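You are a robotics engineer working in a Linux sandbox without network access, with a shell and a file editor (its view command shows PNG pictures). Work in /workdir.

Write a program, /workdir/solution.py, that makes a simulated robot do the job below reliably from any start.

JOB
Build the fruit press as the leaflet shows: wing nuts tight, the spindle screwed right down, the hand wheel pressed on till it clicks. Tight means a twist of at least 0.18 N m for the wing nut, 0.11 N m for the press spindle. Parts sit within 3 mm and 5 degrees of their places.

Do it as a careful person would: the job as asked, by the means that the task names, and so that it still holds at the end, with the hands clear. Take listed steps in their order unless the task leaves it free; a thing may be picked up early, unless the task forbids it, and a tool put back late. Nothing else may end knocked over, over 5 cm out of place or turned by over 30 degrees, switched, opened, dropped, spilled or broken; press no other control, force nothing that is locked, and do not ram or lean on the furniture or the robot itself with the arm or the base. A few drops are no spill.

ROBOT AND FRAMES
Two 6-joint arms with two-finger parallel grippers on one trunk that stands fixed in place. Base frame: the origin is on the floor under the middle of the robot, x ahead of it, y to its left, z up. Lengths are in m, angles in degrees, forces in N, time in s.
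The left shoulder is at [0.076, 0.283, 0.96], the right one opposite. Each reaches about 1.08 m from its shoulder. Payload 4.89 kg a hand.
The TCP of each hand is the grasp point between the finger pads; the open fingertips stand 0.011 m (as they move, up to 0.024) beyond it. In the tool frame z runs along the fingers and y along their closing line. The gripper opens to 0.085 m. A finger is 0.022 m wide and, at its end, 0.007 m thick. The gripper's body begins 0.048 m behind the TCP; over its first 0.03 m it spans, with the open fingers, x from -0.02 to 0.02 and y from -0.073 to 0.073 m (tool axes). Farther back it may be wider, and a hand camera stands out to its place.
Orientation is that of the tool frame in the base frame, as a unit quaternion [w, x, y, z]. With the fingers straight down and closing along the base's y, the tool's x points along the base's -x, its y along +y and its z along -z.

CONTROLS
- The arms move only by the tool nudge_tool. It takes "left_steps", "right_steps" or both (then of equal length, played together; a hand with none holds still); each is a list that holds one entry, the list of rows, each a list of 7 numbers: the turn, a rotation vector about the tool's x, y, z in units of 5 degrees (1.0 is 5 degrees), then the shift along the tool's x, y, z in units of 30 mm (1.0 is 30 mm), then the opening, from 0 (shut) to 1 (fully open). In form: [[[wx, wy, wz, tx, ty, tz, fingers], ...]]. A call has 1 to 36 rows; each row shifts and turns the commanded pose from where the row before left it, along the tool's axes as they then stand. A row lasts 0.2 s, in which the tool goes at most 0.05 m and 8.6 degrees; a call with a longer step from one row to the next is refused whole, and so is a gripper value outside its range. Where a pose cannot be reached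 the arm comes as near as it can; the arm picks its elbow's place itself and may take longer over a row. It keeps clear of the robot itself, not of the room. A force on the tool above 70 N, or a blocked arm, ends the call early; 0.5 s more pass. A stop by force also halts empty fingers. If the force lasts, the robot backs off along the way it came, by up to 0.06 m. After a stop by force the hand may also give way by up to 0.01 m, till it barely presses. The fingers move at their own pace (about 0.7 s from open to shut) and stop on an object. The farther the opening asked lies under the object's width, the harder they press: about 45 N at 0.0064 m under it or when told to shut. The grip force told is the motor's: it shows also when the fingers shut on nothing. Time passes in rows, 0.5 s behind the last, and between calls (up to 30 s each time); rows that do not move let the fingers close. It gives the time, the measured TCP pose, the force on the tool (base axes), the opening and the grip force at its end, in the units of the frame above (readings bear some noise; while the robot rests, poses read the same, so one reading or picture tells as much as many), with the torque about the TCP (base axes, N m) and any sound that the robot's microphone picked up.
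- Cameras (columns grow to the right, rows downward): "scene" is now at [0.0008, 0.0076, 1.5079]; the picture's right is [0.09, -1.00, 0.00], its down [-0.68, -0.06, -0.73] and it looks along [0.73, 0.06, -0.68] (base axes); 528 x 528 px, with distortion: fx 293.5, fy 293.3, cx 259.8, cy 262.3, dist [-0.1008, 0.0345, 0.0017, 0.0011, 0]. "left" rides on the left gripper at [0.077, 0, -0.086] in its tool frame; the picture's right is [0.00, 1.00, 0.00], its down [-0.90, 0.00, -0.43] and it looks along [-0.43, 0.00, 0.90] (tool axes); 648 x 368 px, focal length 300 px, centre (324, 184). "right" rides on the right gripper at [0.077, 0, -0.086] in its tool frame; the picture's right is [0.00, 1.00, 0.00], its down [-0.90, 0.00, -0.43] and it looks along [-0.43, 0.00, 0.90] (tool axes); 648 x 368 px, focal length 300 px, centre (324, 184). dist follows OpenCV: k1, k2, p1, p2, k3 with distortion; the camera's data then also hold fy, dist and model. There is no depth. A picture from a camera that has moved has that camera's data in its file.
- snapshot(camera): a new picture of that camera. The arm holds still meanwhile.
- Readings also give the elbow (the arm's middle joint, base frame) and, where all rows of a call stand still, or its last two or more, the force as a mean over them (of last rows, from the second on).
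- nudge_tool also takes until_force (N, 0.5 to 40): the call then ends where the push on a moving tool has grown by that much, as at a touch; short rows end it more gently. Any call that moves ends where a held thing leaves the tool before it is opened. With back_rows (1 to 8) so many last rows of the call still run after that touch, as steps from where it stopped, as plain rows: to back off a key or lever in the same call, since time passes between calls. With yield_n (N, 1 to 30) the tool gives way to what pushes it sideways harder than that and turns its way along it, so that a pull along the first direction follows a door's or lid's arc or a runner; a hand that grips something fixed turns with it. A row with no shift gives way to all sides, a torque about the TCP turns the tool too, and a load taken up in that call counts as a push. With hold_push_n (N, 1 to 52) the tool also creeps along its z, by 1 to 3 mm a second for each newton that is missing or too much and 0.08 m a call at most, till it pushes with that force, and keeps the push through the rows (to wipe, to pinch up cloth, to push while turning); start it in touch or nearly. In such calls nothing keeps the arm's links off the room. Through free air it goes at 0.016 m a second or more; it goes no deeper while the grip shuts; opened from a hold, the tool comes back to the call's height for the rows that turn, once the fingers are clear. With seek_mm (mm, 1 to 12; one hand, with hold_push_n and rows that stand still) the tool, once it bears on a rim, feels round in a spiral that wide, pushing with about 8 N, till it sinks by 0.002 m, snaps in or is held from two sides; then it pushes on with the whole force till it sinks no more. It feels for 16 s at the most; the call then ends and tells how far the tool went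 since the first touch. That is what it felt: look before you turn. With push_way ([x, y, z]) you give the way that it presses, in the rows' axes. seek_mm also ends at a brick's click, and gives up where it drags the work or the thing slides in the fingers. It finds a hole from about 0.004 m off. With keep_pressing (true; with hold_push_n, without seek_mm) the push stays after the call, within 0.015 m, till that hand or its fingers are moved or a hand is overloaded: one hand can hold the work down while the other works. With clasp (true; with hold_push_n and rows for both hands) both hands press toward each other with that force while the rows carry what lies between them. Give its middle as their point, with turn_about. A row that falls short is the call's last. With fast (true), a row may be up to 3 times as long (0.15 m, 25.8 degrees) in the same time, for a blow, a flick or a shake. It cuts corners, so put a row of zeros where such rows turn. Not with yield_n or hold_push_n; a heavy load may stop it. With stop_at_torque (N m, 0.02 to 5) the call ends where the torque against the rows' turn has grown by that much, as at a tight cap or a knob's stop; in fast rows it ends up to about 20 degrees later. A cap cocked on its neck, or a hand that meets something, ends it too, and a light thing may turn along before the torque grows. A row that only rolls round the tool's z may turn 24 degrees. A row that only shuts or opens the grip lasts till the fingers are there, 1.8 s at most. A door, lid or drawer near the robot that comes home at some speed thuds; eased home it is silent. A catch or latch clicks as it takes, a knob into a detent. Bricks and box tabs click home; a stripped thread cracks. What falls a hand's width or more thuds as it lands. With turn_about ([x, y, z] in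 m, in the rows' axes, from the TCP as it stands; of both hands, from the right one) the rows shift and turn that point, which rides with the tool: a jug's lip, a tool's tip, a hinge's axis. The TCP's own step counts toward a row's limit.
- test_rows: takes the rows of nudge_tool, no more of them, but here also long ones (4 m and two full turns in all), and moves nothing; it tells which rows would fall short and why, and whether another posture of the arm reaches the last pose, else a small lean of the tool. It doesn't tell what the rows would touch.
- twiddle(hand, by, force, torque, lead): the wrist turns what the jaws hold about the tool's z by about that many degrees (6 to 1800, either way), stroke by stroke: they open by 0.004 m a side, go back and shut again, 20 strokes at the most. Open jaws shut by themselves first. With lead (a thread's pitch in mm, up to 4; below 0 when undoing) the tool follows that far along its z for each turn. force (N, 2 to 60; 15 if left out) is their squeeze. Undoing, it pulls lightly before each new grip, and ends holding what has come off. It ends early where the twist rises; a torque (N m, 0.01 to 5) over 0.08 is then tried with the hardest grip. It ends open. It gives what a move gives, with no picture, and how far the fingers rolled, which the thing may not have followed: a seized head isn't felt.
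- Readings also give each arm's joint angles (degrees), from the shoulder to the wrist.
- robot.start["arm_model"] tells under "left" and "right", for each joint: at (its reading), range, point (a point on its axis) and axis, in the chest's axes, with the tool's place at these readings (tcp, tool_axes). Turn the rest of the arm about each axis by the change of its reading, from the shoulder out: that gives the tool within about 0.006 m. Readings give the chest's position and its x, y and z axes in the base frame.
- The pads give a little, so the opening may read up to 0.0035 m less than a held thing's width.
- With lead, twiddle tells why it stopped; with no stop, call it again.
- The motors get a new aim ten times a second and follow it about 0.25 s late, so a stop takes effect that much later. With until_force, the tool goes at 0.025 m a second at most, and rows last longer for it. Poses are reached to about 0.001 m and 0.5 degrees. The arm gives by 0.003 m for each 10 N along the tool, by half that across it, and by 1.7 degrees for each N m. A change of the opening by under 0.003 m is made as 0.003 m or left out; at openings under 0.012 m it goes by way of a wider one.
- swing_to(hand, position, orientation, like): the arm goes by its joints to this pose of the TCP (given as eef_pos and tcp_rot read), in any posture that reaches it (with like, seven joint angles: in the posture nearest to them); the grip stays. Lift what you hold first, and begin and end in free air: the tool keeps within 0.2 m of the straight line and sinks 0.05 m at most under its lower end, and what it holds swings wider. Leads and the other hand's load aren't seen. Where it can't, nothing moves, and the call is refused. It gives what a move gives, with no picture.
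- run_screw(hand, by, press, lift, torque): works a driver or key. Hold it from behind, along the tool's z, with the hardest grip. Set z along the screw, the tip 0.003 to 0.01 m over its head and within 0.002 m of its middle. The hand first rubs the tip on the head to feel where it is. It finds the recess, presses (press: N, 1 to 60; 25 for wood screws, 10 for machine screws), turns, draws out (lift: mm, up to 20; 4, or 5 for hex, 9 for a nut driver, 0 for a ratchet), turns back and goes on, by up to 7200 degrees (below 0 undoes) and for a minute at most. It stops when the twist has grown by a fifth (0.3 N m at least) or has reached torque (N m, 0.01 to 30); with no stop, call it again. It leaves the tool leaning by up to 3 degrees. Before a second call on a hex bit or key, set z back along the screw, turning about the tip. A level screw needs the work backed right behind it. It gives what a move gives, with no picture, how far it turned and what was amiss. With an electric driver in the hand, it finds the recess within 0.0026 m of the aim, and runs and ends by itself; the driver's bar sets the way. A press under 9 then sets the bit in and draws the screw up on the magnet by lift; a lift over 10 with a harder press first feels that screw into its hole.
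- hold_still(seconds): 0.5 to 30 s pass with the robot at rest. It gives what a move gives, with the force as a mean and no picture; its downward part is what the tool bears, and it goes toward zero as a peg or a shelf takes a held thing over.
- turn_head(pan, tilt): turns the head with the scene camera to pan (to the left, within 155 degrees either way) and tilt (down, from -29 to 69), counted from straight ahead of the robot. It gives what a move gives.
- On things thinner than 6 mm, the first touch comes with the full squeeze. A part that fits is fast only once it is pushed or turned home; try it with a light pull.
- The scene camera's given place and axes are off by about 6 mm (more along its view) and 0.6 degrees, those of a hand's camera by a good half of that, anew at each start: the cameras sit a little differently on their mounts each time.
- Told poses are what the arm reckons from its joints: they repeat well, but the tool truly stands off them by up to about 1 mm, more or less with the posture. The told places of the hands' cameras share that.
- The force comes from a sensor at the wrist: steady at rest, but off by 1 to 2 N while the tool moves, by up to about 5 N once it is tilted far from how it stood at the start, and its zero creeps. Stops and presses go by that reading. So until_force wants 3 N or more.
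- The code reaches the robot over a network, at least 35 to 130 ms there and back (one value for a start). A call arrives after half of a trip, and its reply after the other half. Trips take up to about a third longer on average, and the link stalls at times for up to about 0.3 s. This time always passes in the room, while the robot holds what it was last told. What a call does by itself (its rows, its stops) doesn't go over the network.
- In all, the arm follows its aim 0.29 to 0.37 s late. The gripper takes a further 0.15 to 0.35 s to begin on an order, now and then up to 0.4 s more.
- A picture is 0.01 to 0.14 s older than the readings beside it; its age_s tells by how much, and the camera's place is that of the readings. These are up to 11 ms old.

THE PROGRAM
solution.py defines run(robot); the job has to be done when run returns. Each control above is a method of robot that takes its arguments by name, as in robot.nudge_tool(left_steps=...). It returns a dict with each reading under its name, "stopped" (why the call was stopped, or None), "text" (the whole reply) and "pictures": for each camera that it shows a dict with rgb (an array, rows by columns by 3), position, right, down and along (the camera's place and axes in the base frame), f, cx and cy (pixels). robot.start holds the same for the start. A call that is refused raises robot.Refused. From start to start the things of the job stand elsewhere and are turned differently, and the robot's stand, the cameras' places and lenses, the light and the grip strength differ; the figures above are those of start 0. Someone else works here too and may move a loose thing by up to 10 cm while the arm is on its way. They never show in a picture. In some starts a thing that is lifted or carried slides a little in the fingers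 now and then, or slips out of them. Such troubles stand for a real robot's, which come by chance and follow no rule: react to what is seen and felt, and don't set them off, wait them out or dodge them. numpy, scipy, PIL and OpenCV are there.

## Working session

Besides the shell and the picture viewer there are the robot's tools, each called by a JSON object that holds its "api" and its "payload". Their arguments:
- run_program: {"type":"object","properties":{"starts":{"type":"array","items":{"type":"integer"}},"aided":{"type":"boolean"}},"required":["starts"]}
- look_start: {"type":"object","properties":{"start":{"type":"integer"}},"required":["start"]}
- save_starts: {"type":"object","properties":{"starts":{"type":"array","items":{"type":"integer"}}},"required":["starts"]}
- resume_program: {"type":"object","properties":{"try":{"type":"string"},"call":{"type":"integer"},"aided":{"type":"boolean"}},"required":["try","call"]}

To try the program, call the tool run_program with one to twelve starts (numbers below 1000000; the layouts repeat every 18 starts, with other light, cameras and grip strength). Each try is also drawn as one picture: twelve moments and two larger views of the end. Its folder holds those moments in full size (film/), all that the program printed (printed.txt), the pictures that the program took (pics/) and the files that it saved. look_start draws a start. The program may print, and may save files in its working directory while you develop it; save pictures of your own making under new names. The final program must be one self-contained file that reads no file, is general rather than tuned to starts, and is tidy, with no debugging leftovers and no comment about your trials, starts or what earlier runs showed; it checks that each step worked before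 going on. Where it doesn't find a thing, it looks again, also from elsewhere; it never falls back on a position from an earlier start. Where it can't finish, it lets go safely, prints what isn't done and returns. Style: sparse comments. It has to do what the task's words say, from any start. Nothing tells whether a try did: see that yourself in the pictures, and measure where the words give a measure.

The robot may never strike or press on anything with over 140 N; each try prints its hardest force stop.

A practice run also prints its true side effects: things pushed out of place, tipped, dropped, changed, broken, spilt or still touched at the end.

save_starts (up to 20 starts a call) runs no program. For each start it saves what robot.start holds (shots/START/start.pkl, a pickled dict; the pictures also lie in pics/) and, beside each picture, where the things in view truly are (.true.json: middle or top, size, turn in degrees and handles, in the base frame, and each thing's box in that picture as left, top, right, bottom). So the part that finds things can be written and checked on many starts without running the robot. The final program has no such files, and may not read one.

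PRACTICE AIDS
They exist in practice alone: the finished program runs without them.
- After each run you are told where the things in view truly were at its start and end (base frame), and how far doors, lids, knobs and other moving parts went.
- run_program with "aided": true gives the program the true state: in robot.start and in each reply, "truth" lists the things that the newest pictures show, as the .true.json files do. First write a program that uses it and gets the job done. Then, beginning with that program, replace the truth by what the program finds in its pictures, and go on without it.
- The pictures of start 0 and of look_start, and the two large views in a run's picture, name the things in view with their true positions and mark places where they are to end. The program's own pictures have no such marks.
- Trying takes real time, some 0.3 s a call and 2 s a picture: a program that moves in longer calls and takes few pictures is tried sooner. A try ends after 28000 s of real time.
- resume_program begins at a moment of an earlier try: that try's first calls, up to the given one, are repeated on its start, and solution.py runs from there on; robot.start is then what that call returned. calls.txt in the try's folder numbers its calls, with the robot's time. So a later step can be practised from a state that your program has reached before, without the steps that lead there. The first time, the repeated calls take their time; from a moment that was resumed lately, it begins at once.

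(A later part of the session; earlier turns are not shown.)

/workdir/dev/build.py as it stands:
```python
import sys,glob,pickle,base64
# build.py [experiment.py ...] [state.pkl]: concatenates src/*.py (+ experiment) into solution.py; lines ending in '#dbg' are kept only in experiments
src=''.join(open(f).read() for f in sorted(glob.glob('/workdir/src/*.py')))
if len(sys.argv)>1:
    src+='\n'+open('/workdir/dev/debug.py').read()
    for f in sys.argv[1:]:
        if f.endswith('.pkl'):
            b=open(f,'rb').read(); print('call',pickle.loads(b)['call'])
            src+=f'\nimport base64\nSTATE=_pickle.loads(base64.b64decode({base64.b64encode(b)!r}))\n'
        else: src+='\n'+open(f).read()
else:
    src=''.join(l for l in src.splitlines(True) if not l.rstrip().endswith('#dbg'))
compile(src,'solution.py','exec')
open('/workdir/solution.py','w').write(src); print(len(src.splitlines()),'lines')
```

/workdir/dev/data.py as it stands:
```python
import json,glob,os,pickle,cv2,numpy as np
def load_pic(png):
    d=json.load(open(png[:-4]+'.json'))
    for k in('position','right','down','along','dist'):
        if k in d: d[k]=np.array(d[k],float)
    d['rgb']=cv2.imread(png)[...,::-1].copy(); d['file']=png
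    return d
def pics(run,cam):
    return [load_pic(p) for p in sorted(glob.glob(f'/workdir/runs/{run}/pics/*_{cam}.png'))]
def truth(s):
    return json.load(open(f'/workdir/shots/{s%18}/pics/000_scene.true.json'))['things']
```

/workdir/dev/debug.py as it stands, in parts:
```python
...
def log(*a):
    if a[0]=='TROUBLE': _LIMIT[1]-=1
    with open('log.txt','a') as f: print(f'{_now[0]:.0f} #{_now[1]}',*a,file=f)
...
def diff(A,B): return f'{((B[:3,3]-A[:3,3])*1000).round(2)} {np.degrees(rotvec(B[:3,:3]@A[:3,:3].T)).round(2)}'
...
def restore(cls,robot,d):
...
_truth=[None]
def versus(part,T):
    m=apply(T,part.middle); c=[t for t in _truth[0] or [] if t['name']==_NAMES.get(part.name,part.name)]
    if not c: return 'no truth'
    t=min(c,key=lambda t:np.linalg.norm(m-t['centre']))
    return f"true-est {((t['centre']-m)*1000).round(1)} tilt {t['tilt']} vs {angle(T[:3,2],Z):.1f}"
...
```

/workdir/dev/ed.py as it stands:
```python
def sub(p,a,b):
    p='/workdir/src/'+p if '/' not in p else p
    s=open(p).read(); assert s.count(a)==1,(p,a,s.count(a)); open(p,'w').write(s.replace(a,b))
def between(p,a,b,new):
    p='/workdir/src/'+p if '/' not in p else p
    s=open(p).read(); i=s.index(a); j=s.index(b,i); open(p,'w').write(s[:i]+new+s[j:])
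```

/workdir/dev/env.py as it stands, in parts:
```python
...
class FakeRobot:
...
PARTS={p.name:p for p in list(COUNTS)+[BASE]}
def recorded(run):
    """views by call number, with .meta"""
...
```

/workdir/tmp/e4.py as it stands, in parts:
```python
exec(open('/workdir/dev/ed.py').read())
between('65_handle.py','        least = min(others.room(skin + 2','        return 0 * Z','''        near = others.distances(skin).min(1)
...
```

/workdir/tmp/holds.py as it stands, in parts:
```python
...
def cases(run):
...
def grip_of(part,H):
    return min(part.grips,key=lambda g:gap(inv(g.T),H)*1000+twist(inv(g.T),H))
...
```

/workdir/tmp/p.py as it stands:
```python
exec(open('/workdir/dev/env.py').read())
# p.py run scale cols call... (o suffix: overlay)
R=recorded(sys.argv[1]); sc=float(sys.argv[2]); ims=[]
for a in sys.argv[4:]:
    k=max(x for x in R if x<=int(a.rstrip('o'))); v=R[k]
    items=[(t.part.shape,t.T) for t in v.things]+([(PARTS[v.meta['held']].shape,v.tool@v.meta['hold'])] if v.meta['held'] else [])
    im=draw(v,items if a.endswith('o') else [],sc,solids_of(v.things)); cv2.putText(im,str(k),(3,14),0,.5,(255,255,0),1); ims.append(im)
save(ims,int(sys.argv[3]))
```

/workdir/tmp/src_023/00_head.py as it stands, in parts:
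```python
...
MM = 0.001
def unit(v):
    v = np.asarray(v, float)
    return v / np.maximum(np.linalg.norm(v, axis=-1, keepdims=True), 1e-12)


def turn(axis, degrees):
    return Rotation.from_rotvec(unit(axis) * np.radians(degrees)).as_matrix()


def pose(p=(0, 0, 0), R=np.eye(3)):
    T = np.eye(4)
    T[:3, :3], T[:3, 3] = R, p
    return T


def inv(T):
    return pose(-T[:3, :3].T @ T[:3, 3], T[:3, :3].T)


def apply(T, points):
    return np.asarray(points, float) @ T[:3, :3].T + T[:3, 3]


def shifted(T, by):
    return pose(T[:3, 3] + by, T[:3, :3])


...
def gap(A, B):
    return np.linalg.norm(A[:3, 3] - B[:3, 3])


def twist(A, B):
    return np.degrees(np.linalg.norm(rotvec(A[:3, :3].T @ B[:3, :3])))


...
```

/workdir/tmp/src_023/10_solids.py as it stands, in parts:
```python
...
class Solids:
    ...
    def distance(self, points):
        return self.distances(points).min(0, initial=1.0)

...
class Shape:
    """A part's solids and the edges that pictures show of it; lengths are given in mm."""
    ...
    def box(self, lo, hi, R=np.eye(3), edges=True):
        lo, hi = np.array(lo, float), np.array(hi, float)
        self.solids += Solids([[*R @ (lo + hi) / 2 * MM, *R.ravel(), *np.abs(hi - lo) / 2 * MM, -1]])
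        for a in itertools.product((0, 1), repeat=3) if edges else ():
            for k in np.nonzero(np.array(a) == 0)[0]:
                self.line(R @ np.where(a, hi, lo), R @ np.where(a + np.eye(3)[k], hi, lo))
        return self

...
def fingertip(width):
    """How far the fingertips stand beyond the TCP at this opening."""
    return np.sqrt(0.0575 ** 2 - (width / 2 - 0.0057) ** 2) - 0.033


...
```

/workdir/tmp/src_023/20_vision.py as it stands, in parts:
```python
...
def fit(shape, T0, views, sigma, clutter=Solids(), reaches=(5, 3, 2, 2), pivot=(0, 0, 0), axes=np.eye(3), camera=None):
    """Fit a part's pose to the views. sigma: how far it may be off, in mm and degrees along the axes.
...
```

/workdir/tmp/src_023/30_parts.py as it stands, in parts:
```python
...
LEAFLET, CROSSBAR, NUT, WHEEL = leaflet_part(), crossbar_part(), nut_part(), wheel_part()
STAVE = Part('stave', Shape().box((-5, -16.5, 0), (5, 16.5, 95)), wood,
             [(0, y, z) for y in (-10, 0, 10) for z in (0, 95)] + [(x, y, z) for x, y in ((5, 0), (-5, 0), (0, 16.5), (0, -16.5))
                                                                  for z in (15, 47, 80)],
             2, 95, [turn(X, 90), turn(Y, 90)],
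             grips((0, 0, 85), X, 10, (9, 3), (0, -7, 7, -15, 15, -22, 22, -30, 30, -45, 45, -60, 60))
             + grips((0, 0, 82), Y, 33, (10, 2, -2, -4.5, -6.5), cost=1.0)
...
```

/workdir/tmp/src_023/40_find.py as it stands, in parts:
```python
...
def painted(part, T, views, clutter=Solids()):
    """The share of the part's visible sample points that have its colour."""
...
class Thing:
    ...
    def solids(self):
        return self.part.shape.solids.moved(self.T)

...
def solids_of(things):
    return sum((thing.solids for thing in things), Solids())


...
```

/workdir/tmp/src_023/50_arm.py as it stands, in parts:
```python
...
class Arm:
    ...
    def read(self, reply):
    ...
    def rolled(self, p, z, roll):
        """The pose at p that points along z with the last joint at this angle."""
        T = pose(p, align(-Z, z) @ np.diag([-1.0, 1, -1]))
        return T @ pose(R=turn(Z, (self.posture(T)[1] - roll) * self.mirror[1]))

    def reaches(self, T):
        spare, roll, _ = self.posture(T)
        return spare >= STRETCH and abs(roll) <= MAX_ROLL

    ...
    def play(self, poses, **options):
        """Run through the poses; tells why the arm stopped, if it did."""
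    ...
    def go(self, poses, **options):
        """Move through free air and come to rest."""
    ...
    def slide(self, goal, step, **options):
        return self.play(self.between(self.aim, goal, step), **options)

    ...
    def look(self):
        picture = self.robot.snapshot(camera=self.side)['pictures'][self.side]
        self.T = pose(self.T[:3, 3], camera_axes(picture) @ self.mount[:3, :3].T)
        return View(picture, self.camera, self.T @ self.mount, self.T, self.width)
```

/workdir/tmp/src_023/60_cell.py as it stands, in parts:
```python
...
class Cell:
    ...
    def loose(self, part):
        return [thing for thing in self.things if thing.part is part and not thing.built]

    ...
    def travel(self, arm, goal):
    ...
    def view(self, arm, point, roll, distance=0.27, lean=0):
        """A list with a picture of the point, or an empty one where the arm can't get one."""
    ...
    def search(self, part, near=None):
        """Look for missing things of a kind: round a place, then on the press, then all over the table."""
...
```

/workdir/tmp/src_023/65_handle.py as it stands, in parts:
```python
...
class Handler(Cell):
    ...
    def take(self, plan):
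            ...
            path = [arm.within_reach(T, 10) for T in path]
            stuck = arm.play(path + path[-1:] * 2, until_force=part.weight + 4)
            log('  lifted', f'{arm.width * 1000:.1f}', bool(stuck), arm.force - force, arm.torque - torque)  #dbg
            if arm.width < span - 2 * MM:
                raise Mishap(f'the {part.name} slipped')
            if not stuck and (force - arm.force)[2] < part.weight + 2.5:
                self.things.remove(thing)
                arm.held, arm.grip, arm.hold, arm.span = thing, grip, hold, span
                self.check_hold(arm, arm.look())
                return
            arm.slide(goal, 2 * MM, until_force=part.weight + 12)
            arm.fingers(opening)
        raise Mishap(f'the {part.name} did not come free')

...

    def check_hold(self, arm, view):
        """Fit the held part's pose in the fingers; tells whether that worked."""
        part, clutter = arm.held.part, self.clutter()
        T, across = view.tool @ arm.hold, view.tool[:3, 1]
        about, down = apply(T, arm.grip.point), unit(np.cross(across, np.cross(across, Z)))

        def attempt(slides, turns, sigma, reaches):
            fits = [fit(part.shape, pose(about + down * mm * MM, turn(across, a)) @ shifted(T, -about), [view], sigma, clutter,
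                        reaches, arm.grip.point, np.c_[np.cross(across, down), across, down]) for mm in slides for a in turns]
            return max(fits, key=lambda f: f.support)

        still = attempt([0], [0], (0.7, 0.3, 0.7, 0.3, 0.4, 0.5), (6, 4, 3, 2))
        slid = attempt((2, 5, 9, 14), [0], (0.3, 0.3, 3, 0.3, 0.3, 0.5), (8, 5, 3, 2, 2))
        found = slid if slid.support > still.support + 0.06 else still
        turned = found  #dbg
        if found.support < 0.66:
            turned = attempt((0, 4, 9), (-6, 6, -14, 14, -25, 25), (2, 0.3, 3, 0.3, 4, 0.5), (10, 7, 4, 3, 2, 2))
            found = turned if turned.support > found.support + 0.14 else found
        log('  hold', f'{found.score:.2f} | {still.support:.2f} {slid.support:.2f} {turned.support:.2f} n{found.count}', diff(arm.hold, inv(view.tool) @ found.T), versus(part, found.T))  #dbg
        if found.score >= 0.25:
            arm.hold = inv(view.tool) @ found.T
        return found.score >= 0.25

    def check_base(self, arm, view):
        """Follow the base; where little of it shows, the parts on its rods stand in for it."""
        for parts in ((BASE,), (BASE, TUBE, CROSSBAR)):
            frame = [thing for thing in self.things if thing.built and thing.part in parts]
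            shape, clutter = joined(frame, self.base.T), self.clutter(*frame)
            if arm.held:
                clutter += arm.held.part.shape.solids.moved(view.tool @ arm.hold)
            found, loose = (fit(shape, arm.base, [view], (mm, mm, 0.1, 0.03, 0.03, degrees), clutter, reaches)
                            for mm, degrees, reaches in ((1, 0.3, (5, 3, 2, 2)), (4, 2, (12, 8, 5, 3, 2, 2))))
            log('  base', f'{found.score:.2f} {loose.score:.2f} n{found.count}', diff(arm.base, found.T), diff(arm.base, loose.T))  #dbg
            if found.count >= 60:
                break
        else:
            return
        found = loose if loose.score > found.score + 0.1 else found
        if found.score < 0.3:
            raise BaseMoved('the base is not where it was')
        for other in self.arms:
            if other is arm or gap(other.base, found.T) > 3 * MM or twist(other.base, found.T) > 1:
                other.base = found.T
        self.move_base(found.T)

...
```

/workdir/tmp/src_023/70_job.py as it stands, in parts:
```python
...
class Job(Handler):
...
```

```bash
cd /workdir; cat > tmp/h3.py <<'E'
exec(open('/workdir/tmp/holds.py').read().split('if __name__')[0])
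import types
luck=np.random.default_rng(1)
c=Job(FakeRobot(0)); arm=c.left
res=[]
for run in sys.argv[1:]:
    for k,v,part,first,true,H2 in cases(run):
        c.things=v.things; arm.held=Thing(part,np.eye(4)); H=v.meta['hold']; arm.grip=grip_of(part,H)
        def err(Hx):
            T=v.tool@Hx
            return np.linalg.norm(true-apply(T,part.middle))*1000 if true is not None else gap(Hx,H2)*1000
        good=err(H2)<2.5
        if not good and not first: continue
        arm.hold=H; ok=c.check_hold(arm,v,first); e=err(arm.hold)
        if e>2.5 or not ok or twist(arm.hold,H2)>2.5 and good: print(run,k,part.name,'first'*first,'plain',ok,f'{e:.1f} was {err(H2):.1f}',diff(H,arm.hold))
        r=[e>2.5 or not ok]
        if good and luck.random()<0.5:
            T=v.tool@H2; about=apply(T,arm.grip.point); across=v.tool[:3,1]; down=unit(np.cross(across,np.cross(across,Z)))
            for mm,a in ((luck.uniform(3,9),0),(luck.uniform(0,5),luck.uniform(6,24)*luck.choice([-1,1]))):
                arm.hold=inv(v.tool)@pose(about-down*mm*MM,turn(across,a))@shifted(T,-about)
                ok=c.check_hold(arm,v,first); e=gap(arm.hold,H2)*1000
                res.append((part.name,'turn' if a else 'slide','ok' if ok and e<2.5 and twist(arm.hold,H2)<3 else 'wrong' if ok else 'alarm'))
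import collections
for k,n in sorted(collections.Counter(res).items()): print(k,n)
E
python - <<'E'
exec(open('/workdir/dev/ed.py').read())
between('src/65_handle.py','    def check_hold(self','    def check_base(self','''    def check_hold(self, arm, view, fresh=False):
        """Fit the held part's pose in the fingers, in which it may have slid or turned; tells whether that worked."""
        part, clutter = arm.held.part, self.clutter()
        T, across = view.tool @ arm.hold, view.tool[:3, 1]
        about, down = apply(T, arm.grip.point), unit(np.cross(across, np.cross(across, Z)))
        aside, askew = (1.3, 1.0) if fresh else (0.5, 0.4)

        def attempts(slides, turns, sigma, reaches):
            return [fit(part.shape, pose(about + down * mm * MM, turn(across, a)) @ shifted(T, -about), [view], sigma, clutter,
                        reaches, arm.grip.point, np.c_[np.cross(across, down), across, down]) for mm in slides for a in turns]

        def merit(f):
            return f.support * min(1, 1.3 * f.count / (still.count + 1))

        found = still = attempts([0], [0], (aside, 0.3, 0.6, 0.3, askew, 0.5), (7, 5, 3, 2))[0]
        slid = max(attempts((3, 6, 10, 14), [0], (0.5 * aside, 0.3, 3, 0.3, 0.7 * askew, 0.5), (8, 5, 3, 2, 2)), key=merit)
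        if merit(slid) > still.support + 0.07 and gap(slid.T, still.T) > 2 * MM:
            found = slid
        turned = found  #dbg
        if found.support < 0.72:
            fits = attempts((0, 4, 9), (-7, 7, -13, 13, -19, 19, -26, 26), (0.5, 0.3, 2.5, 0.3, 4, 0.5), (10, 7, 4, 3, 2, 2))
            turned = max([f for f in fits if twist(f.T, T) > 3] + [found], key=merit)
            found = turned if merit(turned) > found.support + 0.12 else found
        log('  hold', f'{found.score:.2f} | {still.support:.2f} {slid.support:.2f} {turned.support:.2f} n{found.count}', diff(arm.hold, inv(view.tool) @ found.T), versus(part, found.T))  #dbg
        if found.score >= 0.25:
            arm.hold = inv(view.tool) @ found.T
        return found.score >= 0.25

''')
sub('src/65_handle.py','self.check_hold(arm, arm.look())\n                return','self.check_hold(arm, arm.look(), True)\n                return')
sub('src/30_parts.py','Shape().box((-5, -16.5, 0), (5, 16.5, 95))','Shape().box((-5, -16.3, 0.2), (5, 16.3, 94.8))')
E
cat dev/ed.py; nproc; (time python tmp/h3.py 023_start0 023_start2 023_start4 023_start5 023_start7 023_start8) 2>&1
```

```text
def sub(p,a,b):
    p='/workdir/src/'+p if '/' not in p else p
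    s=open(p).read(); assert s.count(a)==1,(p,a,s.count(a)); open(p,'w').write(s.replace(a,b))
def between(p,a,b,new):
    p='/workdir/src/'+p if '/' not in p else p
    s=open(p).read(); i=s.index(a); j=s.index(b,i); open(p,'w').write(s[:i]+new+s[j:])
2
023_start0 139 stave first plain True 3.1 was 2.3 [-1.06 -0.25  2.75] [-0.06  0.2  -0.06]
023_start4 134 strainer first plain True 3.9 was 3.8 [-1.14  0.05  0.26] [-0.04 -0.63  0.06]
023_start4 639 wing nut  plain True 2.5 was 0.0 [-3.34  0.1  -1.64] [  0.04 -28.44  -0.31]
023_start5 290 stave first plain True 4.0 was 3.4 [-3.36  0.13  2.47] [-0.05 -0.56  0.09]
023_start7 283 stave first plain True 3.6 was 0.7 [-1.72 -0.08  2.74] [-0.08  0.36  0.14]
('crossbar', 'slide', 'ok') 10
('crossbar', 'slide', 'wrong') 1
('crossbar', 'turn', 'ok') 11
('hand wheel', 'slide', 'ok') 5
('hand wheel', 'turn', 'ok') 5
('hoop', 'slide', 'ok') 5
('hoop', 'turn', 'ok') 5
('plate', 'slide', 'ok') 11
('plate', 'turn', 'ok') 11
('spacer tube', 'slide', 'ok') 11
('spacer tube', 'slide', 'wrong') 2
('spacer tube', 'turn', 'ok') 13
('spindle', 'slide', 'ok') 6
('spindle', 'slide', 'wrong') 1
('spindle', 'turn', 'ok') 6
('spindle', 'turn', 'wrong') 1
('stave', 'slide', 'ok') 78
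('stave', 'slide', 'wrong') 14
('stave', 'turn', 'ok') 62
('stave', 'turn', 'wrong') 30
('strainer', 'slide', 'ok') 6
('strainer', 'turn', 'ok') 6
('wing nut', 'slide', 'ok') 15
('wing nut', 'slide', 'wrong') 4
('wing nut', 'turn', 'ok') 11
('wing nut', 'turn', 'wrong') 8

real	1m25.366s
user	1m25.392s
sys	0m0.104s
```

```bash
cd /workdir; cat > tmp/r1.py <<'E'
exec(open('/workdir/dev/env.py').read())
import re
rows=[]
for run in ['023_start%d'%s for s in (0,1,2,3,4,5,7,8)]+['022_start12','022_start6','022_start9']:
    R=recorded(run); prev=None
    for l in open(glob.glob(f'/workdir/runs/{run}*')[0]+'/log.txt'):
        if ' plan ' in l: prev=None
        m=re.search(r'#(\d+)   refit ([a-z ]+) 0',l)
        if m:
            k=int(m[1]); v=R[k]; part=PARTS[m[2]]
            if prev is None: prev=v; continue
            tip=apply(v.tool,[0,0,0.06]); t=min([t for t in v.things if t.part is part],key=lambda t:t.solids.distance(tip[None])[0])
            cl=solids_of([o for o in v.things if o is not t])
            f=[fit(part.shape,t.T,[w],(1,1,0.3,0.3,0.3,1),cl,(4,3,2),part.middle) for w in (prev,v)]
            rows.append((f[1].score/f[0].score,f[0].score,f[1].score,f[0].support,f[1].support,painted(part,t.T,[prev],cl),painted(part,t.T,[v],cl),run,k,part.name,f[1].count))
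rows.sort()
for r in rows[:14]: print(np.round(r[:7],2),r[7:])
print(len(rows))
rows.sort(key=lambda r:r[2])
for r in rows[:12]: print(np.round(r[:7],2),r[7:])
E
python tmp/r1.py
```

```text
[0.03 0.7  0.02 0.78 0.03 0.75 0.75] ('023_start2', 335, 'stave', 102)
[0.13 0.7  0.09 0.74 0.13 0.94 0.94] ('023_start0', 338, 'plate', 181)
[0.52 0.29 0.15 0.41 0.24 0.8  0.88] ('022_start6', 452, 'stave', 116)
[0.65 0.63 0.41 0.71 0.53 0.86 0.86] ('023_start5', 285, 'stave', 42)
[0.73 0.7  0.51 0.75 0.62 0.86 0.86] ('022_start9', 216, 'stave', 116)
[0.78 0.81 0.63 0.88 0.67 0.86 0.86] ('022_start9', 272, 'stave', 41)
[0.78 0.61 0.48 0.68 0.57 0.86 0.86] ('022_start12', 206, 'stave', 117)
[0.79 0.67 0.53 0.74 0.6  0.9  0.86] ('022_start6', 634, 'stave', 126)
[0.81 0.88 0.71 0.89 0.79 0.86 0.86] ('023_start8', 273, 'stave', 53)
[0.81 0.9  0.73 0.93 0.79 0.86 0.86] ('023_start5', 121, 'stave', 60)
[0.81 0.85 0.69 0.91 0.8  0.9  0.86] ('023_start0', 134, 'stave', 45)
[0.82 0.74 0.61 0.87 0.77 0.69 0.73] ('023_start2', 456, 'hoop', 302)
[0.82 0.61 0.5  0.73 0.68 0.75 0.71] ('023_start5', 305, 'stave', 127)
[0.83 0.75 0.62 0.81 0.73 0.86 0.86] ('023_start4', 190, 'stave', 117)
224
[0.03 0.7  0.02 0.78 0.03 0.75 0.75] ('023_start2', 335, 'stave', 102)
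[0.13 0.7  0.09 0.74 0.13 0.94 0.94] ('023_start0', 338, 'plate', 181)
[0.52 0.29 0.15 0.41 0.24 0.8  0.88] ('022_start6', 452, 'stave', 116)
[1.11 0.35 0.39 0.46 0.48 0.86 0.86] ('022_start12', 223, 'stave', 118)
[0.65 0.63 0.41 0.71 0.53 0.86 0.86] ('023_start5', 285, 'stave', 42)
[0.86 0.54 0.47 0.58 0.56 0.9  0.86] ('022_start9', 123, 'stave', 118)
[1.24 0.38 0.47 0.48 0.55 0.86 0.86] ('022_start6', 277, 'stave', 116)
[1.06 0.45 0.48 0.54 0.52 0.88 0.88] ('023_start4', 340, 'stave', 75)
[0.78 0.61 0.48 0.68 0.57 0.86 0.86] ('022_start12', 206, 'stave', 117)
[1.42 0.34 0.48 0.44 0.58 0.86 0.86] ('022_start12', 341, 'stave', 117)
[0.82 0.61 0.5  0.73 0.68 0.75 0.71] ('023_start5', 305, 'stave', 127)
[0.85 0.59 0.5  0.68 0.62 0.86 0.86] ('022_start9', 438, 'stave', 118)
```

```bash
cd /workdir; cat > tmp/e_drag.py <<'E'
@guarded
def run(robot):
    job=restore(Job,robot,STATE); arm=job.left
    st=min(job.loose(STAVE),key=lambda t:np.linalg.norm(t.middle-[.616,.526,.744]))
    def truth():
        arm.read(robot.nudge_tool(left_steps=[[[0,0,0,0,0,0,0.]]])); arm.look()
        t=min([t for t in _truth[0] if t['name']=='oak stave' and t['tilt']>60 and t['tilt']<120],key=lambda t:np.linalg.norm(t['centre']-st.middle)); log('truth',t['centre'],t['yaw'],t['tilt']); return np.array(t['centre'])
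    mid=st.middle
    for lean,way,force in ((0,[0,1,0],6),(25,[1,0,0],6),(-20,[0,-1,0],10),(30,[-0.7,-0.7,0],4)):
        z=turn(np.cross(X,Z),lean)@-Z
        T=arm.rolled(mid,z,0); y=np.cross(Z,X); T[:3,:3]=np.c_[np.cross(y,z),y,z]
        if not arm.reaches(T): T=T@pose(R=turn(Z,180))
        low=apply(T,[[11*MM,0,fingertip(0)],[-11*MM,0,fingertip(0)]]); low=low[low[:,2].argmin()] if lean else low.mean(0)
        T=shifted(T,np.r_[mid[:2],.75]-low)
        arm.opening=0
        job.travel(arm,shifted(T,.03*Z)); a=truth()
        f0=arm.force
        arm.slide(shifted(T,-.01*Z),1*MM,until_force=3); log('touch',diff(T,arm.T),arm.force-f0)
        goal=shifted(arm.aim,np.array(way)*.03)
        arm.play([arm.aim]*3+arm.between(arm.aim,goal,2*MM),hold_push_n=force,push_way=(-arm.aim[2,:3]).tolist()); log('dragged',diff(goal,arm.T),arm.force-f0)
        arm.go([shifted(arm.aim,.04*Z)]); b=truth(); log('moved',(b-a)*1000); mid=b; st.T=shifted(st.T,b-st.middle)
E
python dev/build.py tmp/e_drag.py runs/023_start1/state_survey.pkl
```

```text
call 149
1980 lines
```

{"api": "resume_program", "payload": {"try": "023_start1", "call": 149, "aided": true}}

```text
start 1: the program ran to its end; ended at 481 s after 32 calls; force stops 1, the hardest at 80 N; side effects: none; picture: runs/024_start1/film.png
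truly, at the start (base frame, m): press base middle [0.76, 0.22, 0.834], turned -90.0 degrees; oak stave middle [0.714, 0.619, 0.797], turned -91.0 degrees; oak stave middle [0.713, 0.566, 0.797], turned -91.0 degrees; oak stave middle [0.745, 0.535, 0.797], turned -59.0 degrees; oak stave middle [0.659, 0.436, 0.787], turned -138.0 degrees; oak stave middle [0.689, 0.324, 0.745], turned 9.0 degrees; oak stave middle [0.839, 0.696, 0.787], turned -16.0 degrees; oak stave middle [0.615, 0.526, 0.745], turned -64.0 degrees; oak stave middle [0.777, 0.512, 0.797], turned -91.0 degrees; oak stave middle [0.618, 0.331, 0.787], turned 32.0 degrees; oak stave middle [0.619, 0.255, 0.787], turned 159.0 degrees; pulp strainer middle [0.705, -0.041, 0.785], turned -88.0 degrees; top hoop middle [0.876, 0.555, 0.76], turned -91.0 degrees; pressing plate middle [0.683, -0.263, 0.785], turned 15.0 degrees; crossbar middle [0.892, -0.104, 0.776], turned -88.0 degrees; spacer tube middle [0.841, 0.421, 0.802], turned -91.0 degrees
truly, at the end (base frame, m): press base middle [0.76, 0.22, 0.834], turned -90.0 degrees; oak stave middle [0.715, 0.619, 0.797], turned -91.0 degrees; oak stave middle [0.714, 0.566, 0.797], turned -91.0 degrees; oak stave middle [0.746, 0.535, 0.797], turned -60.0 degrees; oak stave middle [0.659, 0.436, 0.787], turned -138.0 degrees; oak stave middle [0.689, 0.324, 0.745], turned 9.0 degrees; oak stave middle [0.839, 0.696, 0.787], turned -16.0 degrees; oak stave middle [0.609, 0.508, 0.745], turned -58.0 degrees; oak stave middle [0.778, 0.512, 0.797], turned -91.0 degrees; oak stave middle [0.618, 0.331, 0.787], turned 32.0 degrees; oak stave middle [0.619, 0.255, 0.787], turned 159.0 degrees; pulp strainer middle [0.705, -0.041, 0.785], turned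 -88.0 degrees; top hoop middle [0.877, 0.555, 0.76], turned -91.0 degrees; pressing plate middle [0.683, -0.263, 0.785], turned 15.0 degrees; crossbar middle [0.892, -0.104, 0.776], turned -88.0 degrees; spacer tube middle [0.842, 0.421, 0.802], turned -91.0 degrees
```

```bash
cd /workdir; cut -c1-200 runs/024_start1/log.txt
```

```text
407 #150    trim left [2.01 0.29 0.08] [-0.34 -0.34 -0.34]
408 #152 truth [0.615, 0.526, 0.745] -64.0 90
416 #153    resync left [-0.53 -0.44  5.  ] [ 0.27 -0.07  0.27] stopped in row 34 (left hand): the force on the tool changed by as much as was asked; the comma [ 0.  -0.4 -0.5]
416 #153 touch [-0.29 -0.41 -0.12] [ 0.23 -0.11  0.23] [-1.   0.3 -1.6]
420 #154    resync left [-0.2 -0.1 -0.1] [-0.11 -0.   -0.  ]  [ 0.1 -3.5  5.1]
420 #154 dragged [-0.2 -0.1 -0.1] [-0.11 -0.   -0.  ] [-0.9 -2.8  4. ]
421 #155    trim left [-0.5  1.  -2.7] [0.11 0.   0.  ]
422 #157 truth [0.615, 0.556, 0.745] -64.0 90
422 #157 moved [ 0. 30.  0.]
427 #160 truth [0.615, 0.556, 0.745] -64.0 90
435 #161    resync left [-0.33 -0.1   4.93] [-0.04  0.18 -0.36] stopped in row 34 (left hand): the force on the tool changed by as much as was asked; the comma [-0.3 -0.5 -0.1]
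435 #161 touch [-0.33 -0.1  -0.2 ] [-0.04  0.18 -0.36] [-0.7  0.1  0.8]
439 #162    resync left [-0.4  0.1 -0.1] [ 0.    0.22 -0.  ]  [-3.9  0.   5.7]
439 #162 dragged [-0.4  0.1 -0.1] [ 0.    0.22 -0.  ] [-4.3  0.6  6.6]
440 #163    trim left [ 0.9 -0.5 -2.2] [-0.   -0.22  0.  ]
441 #165 truth [0.63, 0.556, 0.745] -64.0 90
441 #165 moved [15.  0.  0.]
447 #168 truth [0.63, 0.556, 0.745] -64.0 90
455 #169    resync left [-1.05  0.2   5.  ] [ 0.02 -0.08  0.11] stopped in row 36 (left hand): the force on the tool changed by as much as was asked; the comma [ 0.1 -1.1  2.9]
455 #169 touch [-1.05  0.2  -0.12] [ 0.02 -0.08  0.11] [-0.1 -0.9  1.3]
459 #170    resync left [ 1.1  0.4 -0.2] [ 0.23 -0.11 -0.04]  [-1.1  3.2  9.1]
459 #170 dragged [ 1.1  0.4 -0.2] [ 0.23 -0.11 -0.04] [-1.3  3.4  7.5]
460 #171    trim left [-0.7 -0.6 -3.4] [-0.23  0.11  0.04]
461 #173 truth [0.63, 0.527, 0.745] -58.0 90
461 #173 moved [  0. -29.   0.]
467 #176 truth [0.63, 0.527, 0.745] -58.0 90
475 #177    resync left [-1.02 -0.5   5.05] [0.05 0.34 0.25] stopped in row 35 (left hand): the force on the tool changed by as much as was asked; the comma [-0.1  0.  -1.3]
475 #177 touch [-1.02 -0.5  -0.07] [0.05 0.34 0.25] [-0.8  0.4 -0.5]
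479 #178    resync left [0.6 1.4 0. ] [ 0.11 -0.25  0.03]  [2.1 0.5 3.6]
479 #178 dragged [0.6 1.4 0. ] [ 0.11 -0.25  0.03] [1.4 0.9 4.4]
480 #179    trim left [-1.  -0.9 -1.8] [-0.14  0.25  0.08]
481 #181 truth [0.609, 0.508, 0.745] -58.0 90
481 #181 moved [-21. -19.   0.]
481 #181 cpu 0.38865113
```

```bash
cd /workdir; grep -v trim runs/023_start0/log.txt | awk '$1>=1607' | cut -c1-170 | head -50; ls runs/023_start0/film; python tmp/p.py 023_start0 1.0 3 707 709 711 713 715 717 719 721 723 725 727 729
```

```text
1607 #675 TROUBLE Mishap('the wing nut slipped')
1609 #676    resync right [ -1.    -0.59 -23.9 ] [ 0.13  0.21 -0.2 ] stopped in row 6 (right hand): the force on the tool changed by as much as was asked; the comma [-1.3
1611 #677    resync right [81.29 -7.82  0.39] [-68.1  -14.78 152.04] stopped in row 7 (right hand): the held thing left the tool; the commanded pose is now the meas [-1.3
1611 #677 TROUBLE Mishap('the wing nut slipped')
1672 #705   found 0 rack [871.0 360.7 739.2] y-7.5 t0.2 0.79
1672 #705   found 0 leaflet [1079.4 365.9 740.0] y-5.7 t0.5 0.64
2496 #991 cpu 308.211227211
00_0s.png
01_62s.png
02_143s.png
03_247s.png
04_399s.png
05_621s.png
06_861s.png
07_1124s.png
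08_1385s.png
09_1708s.png
10_2122s.png
11_2496s.png
```

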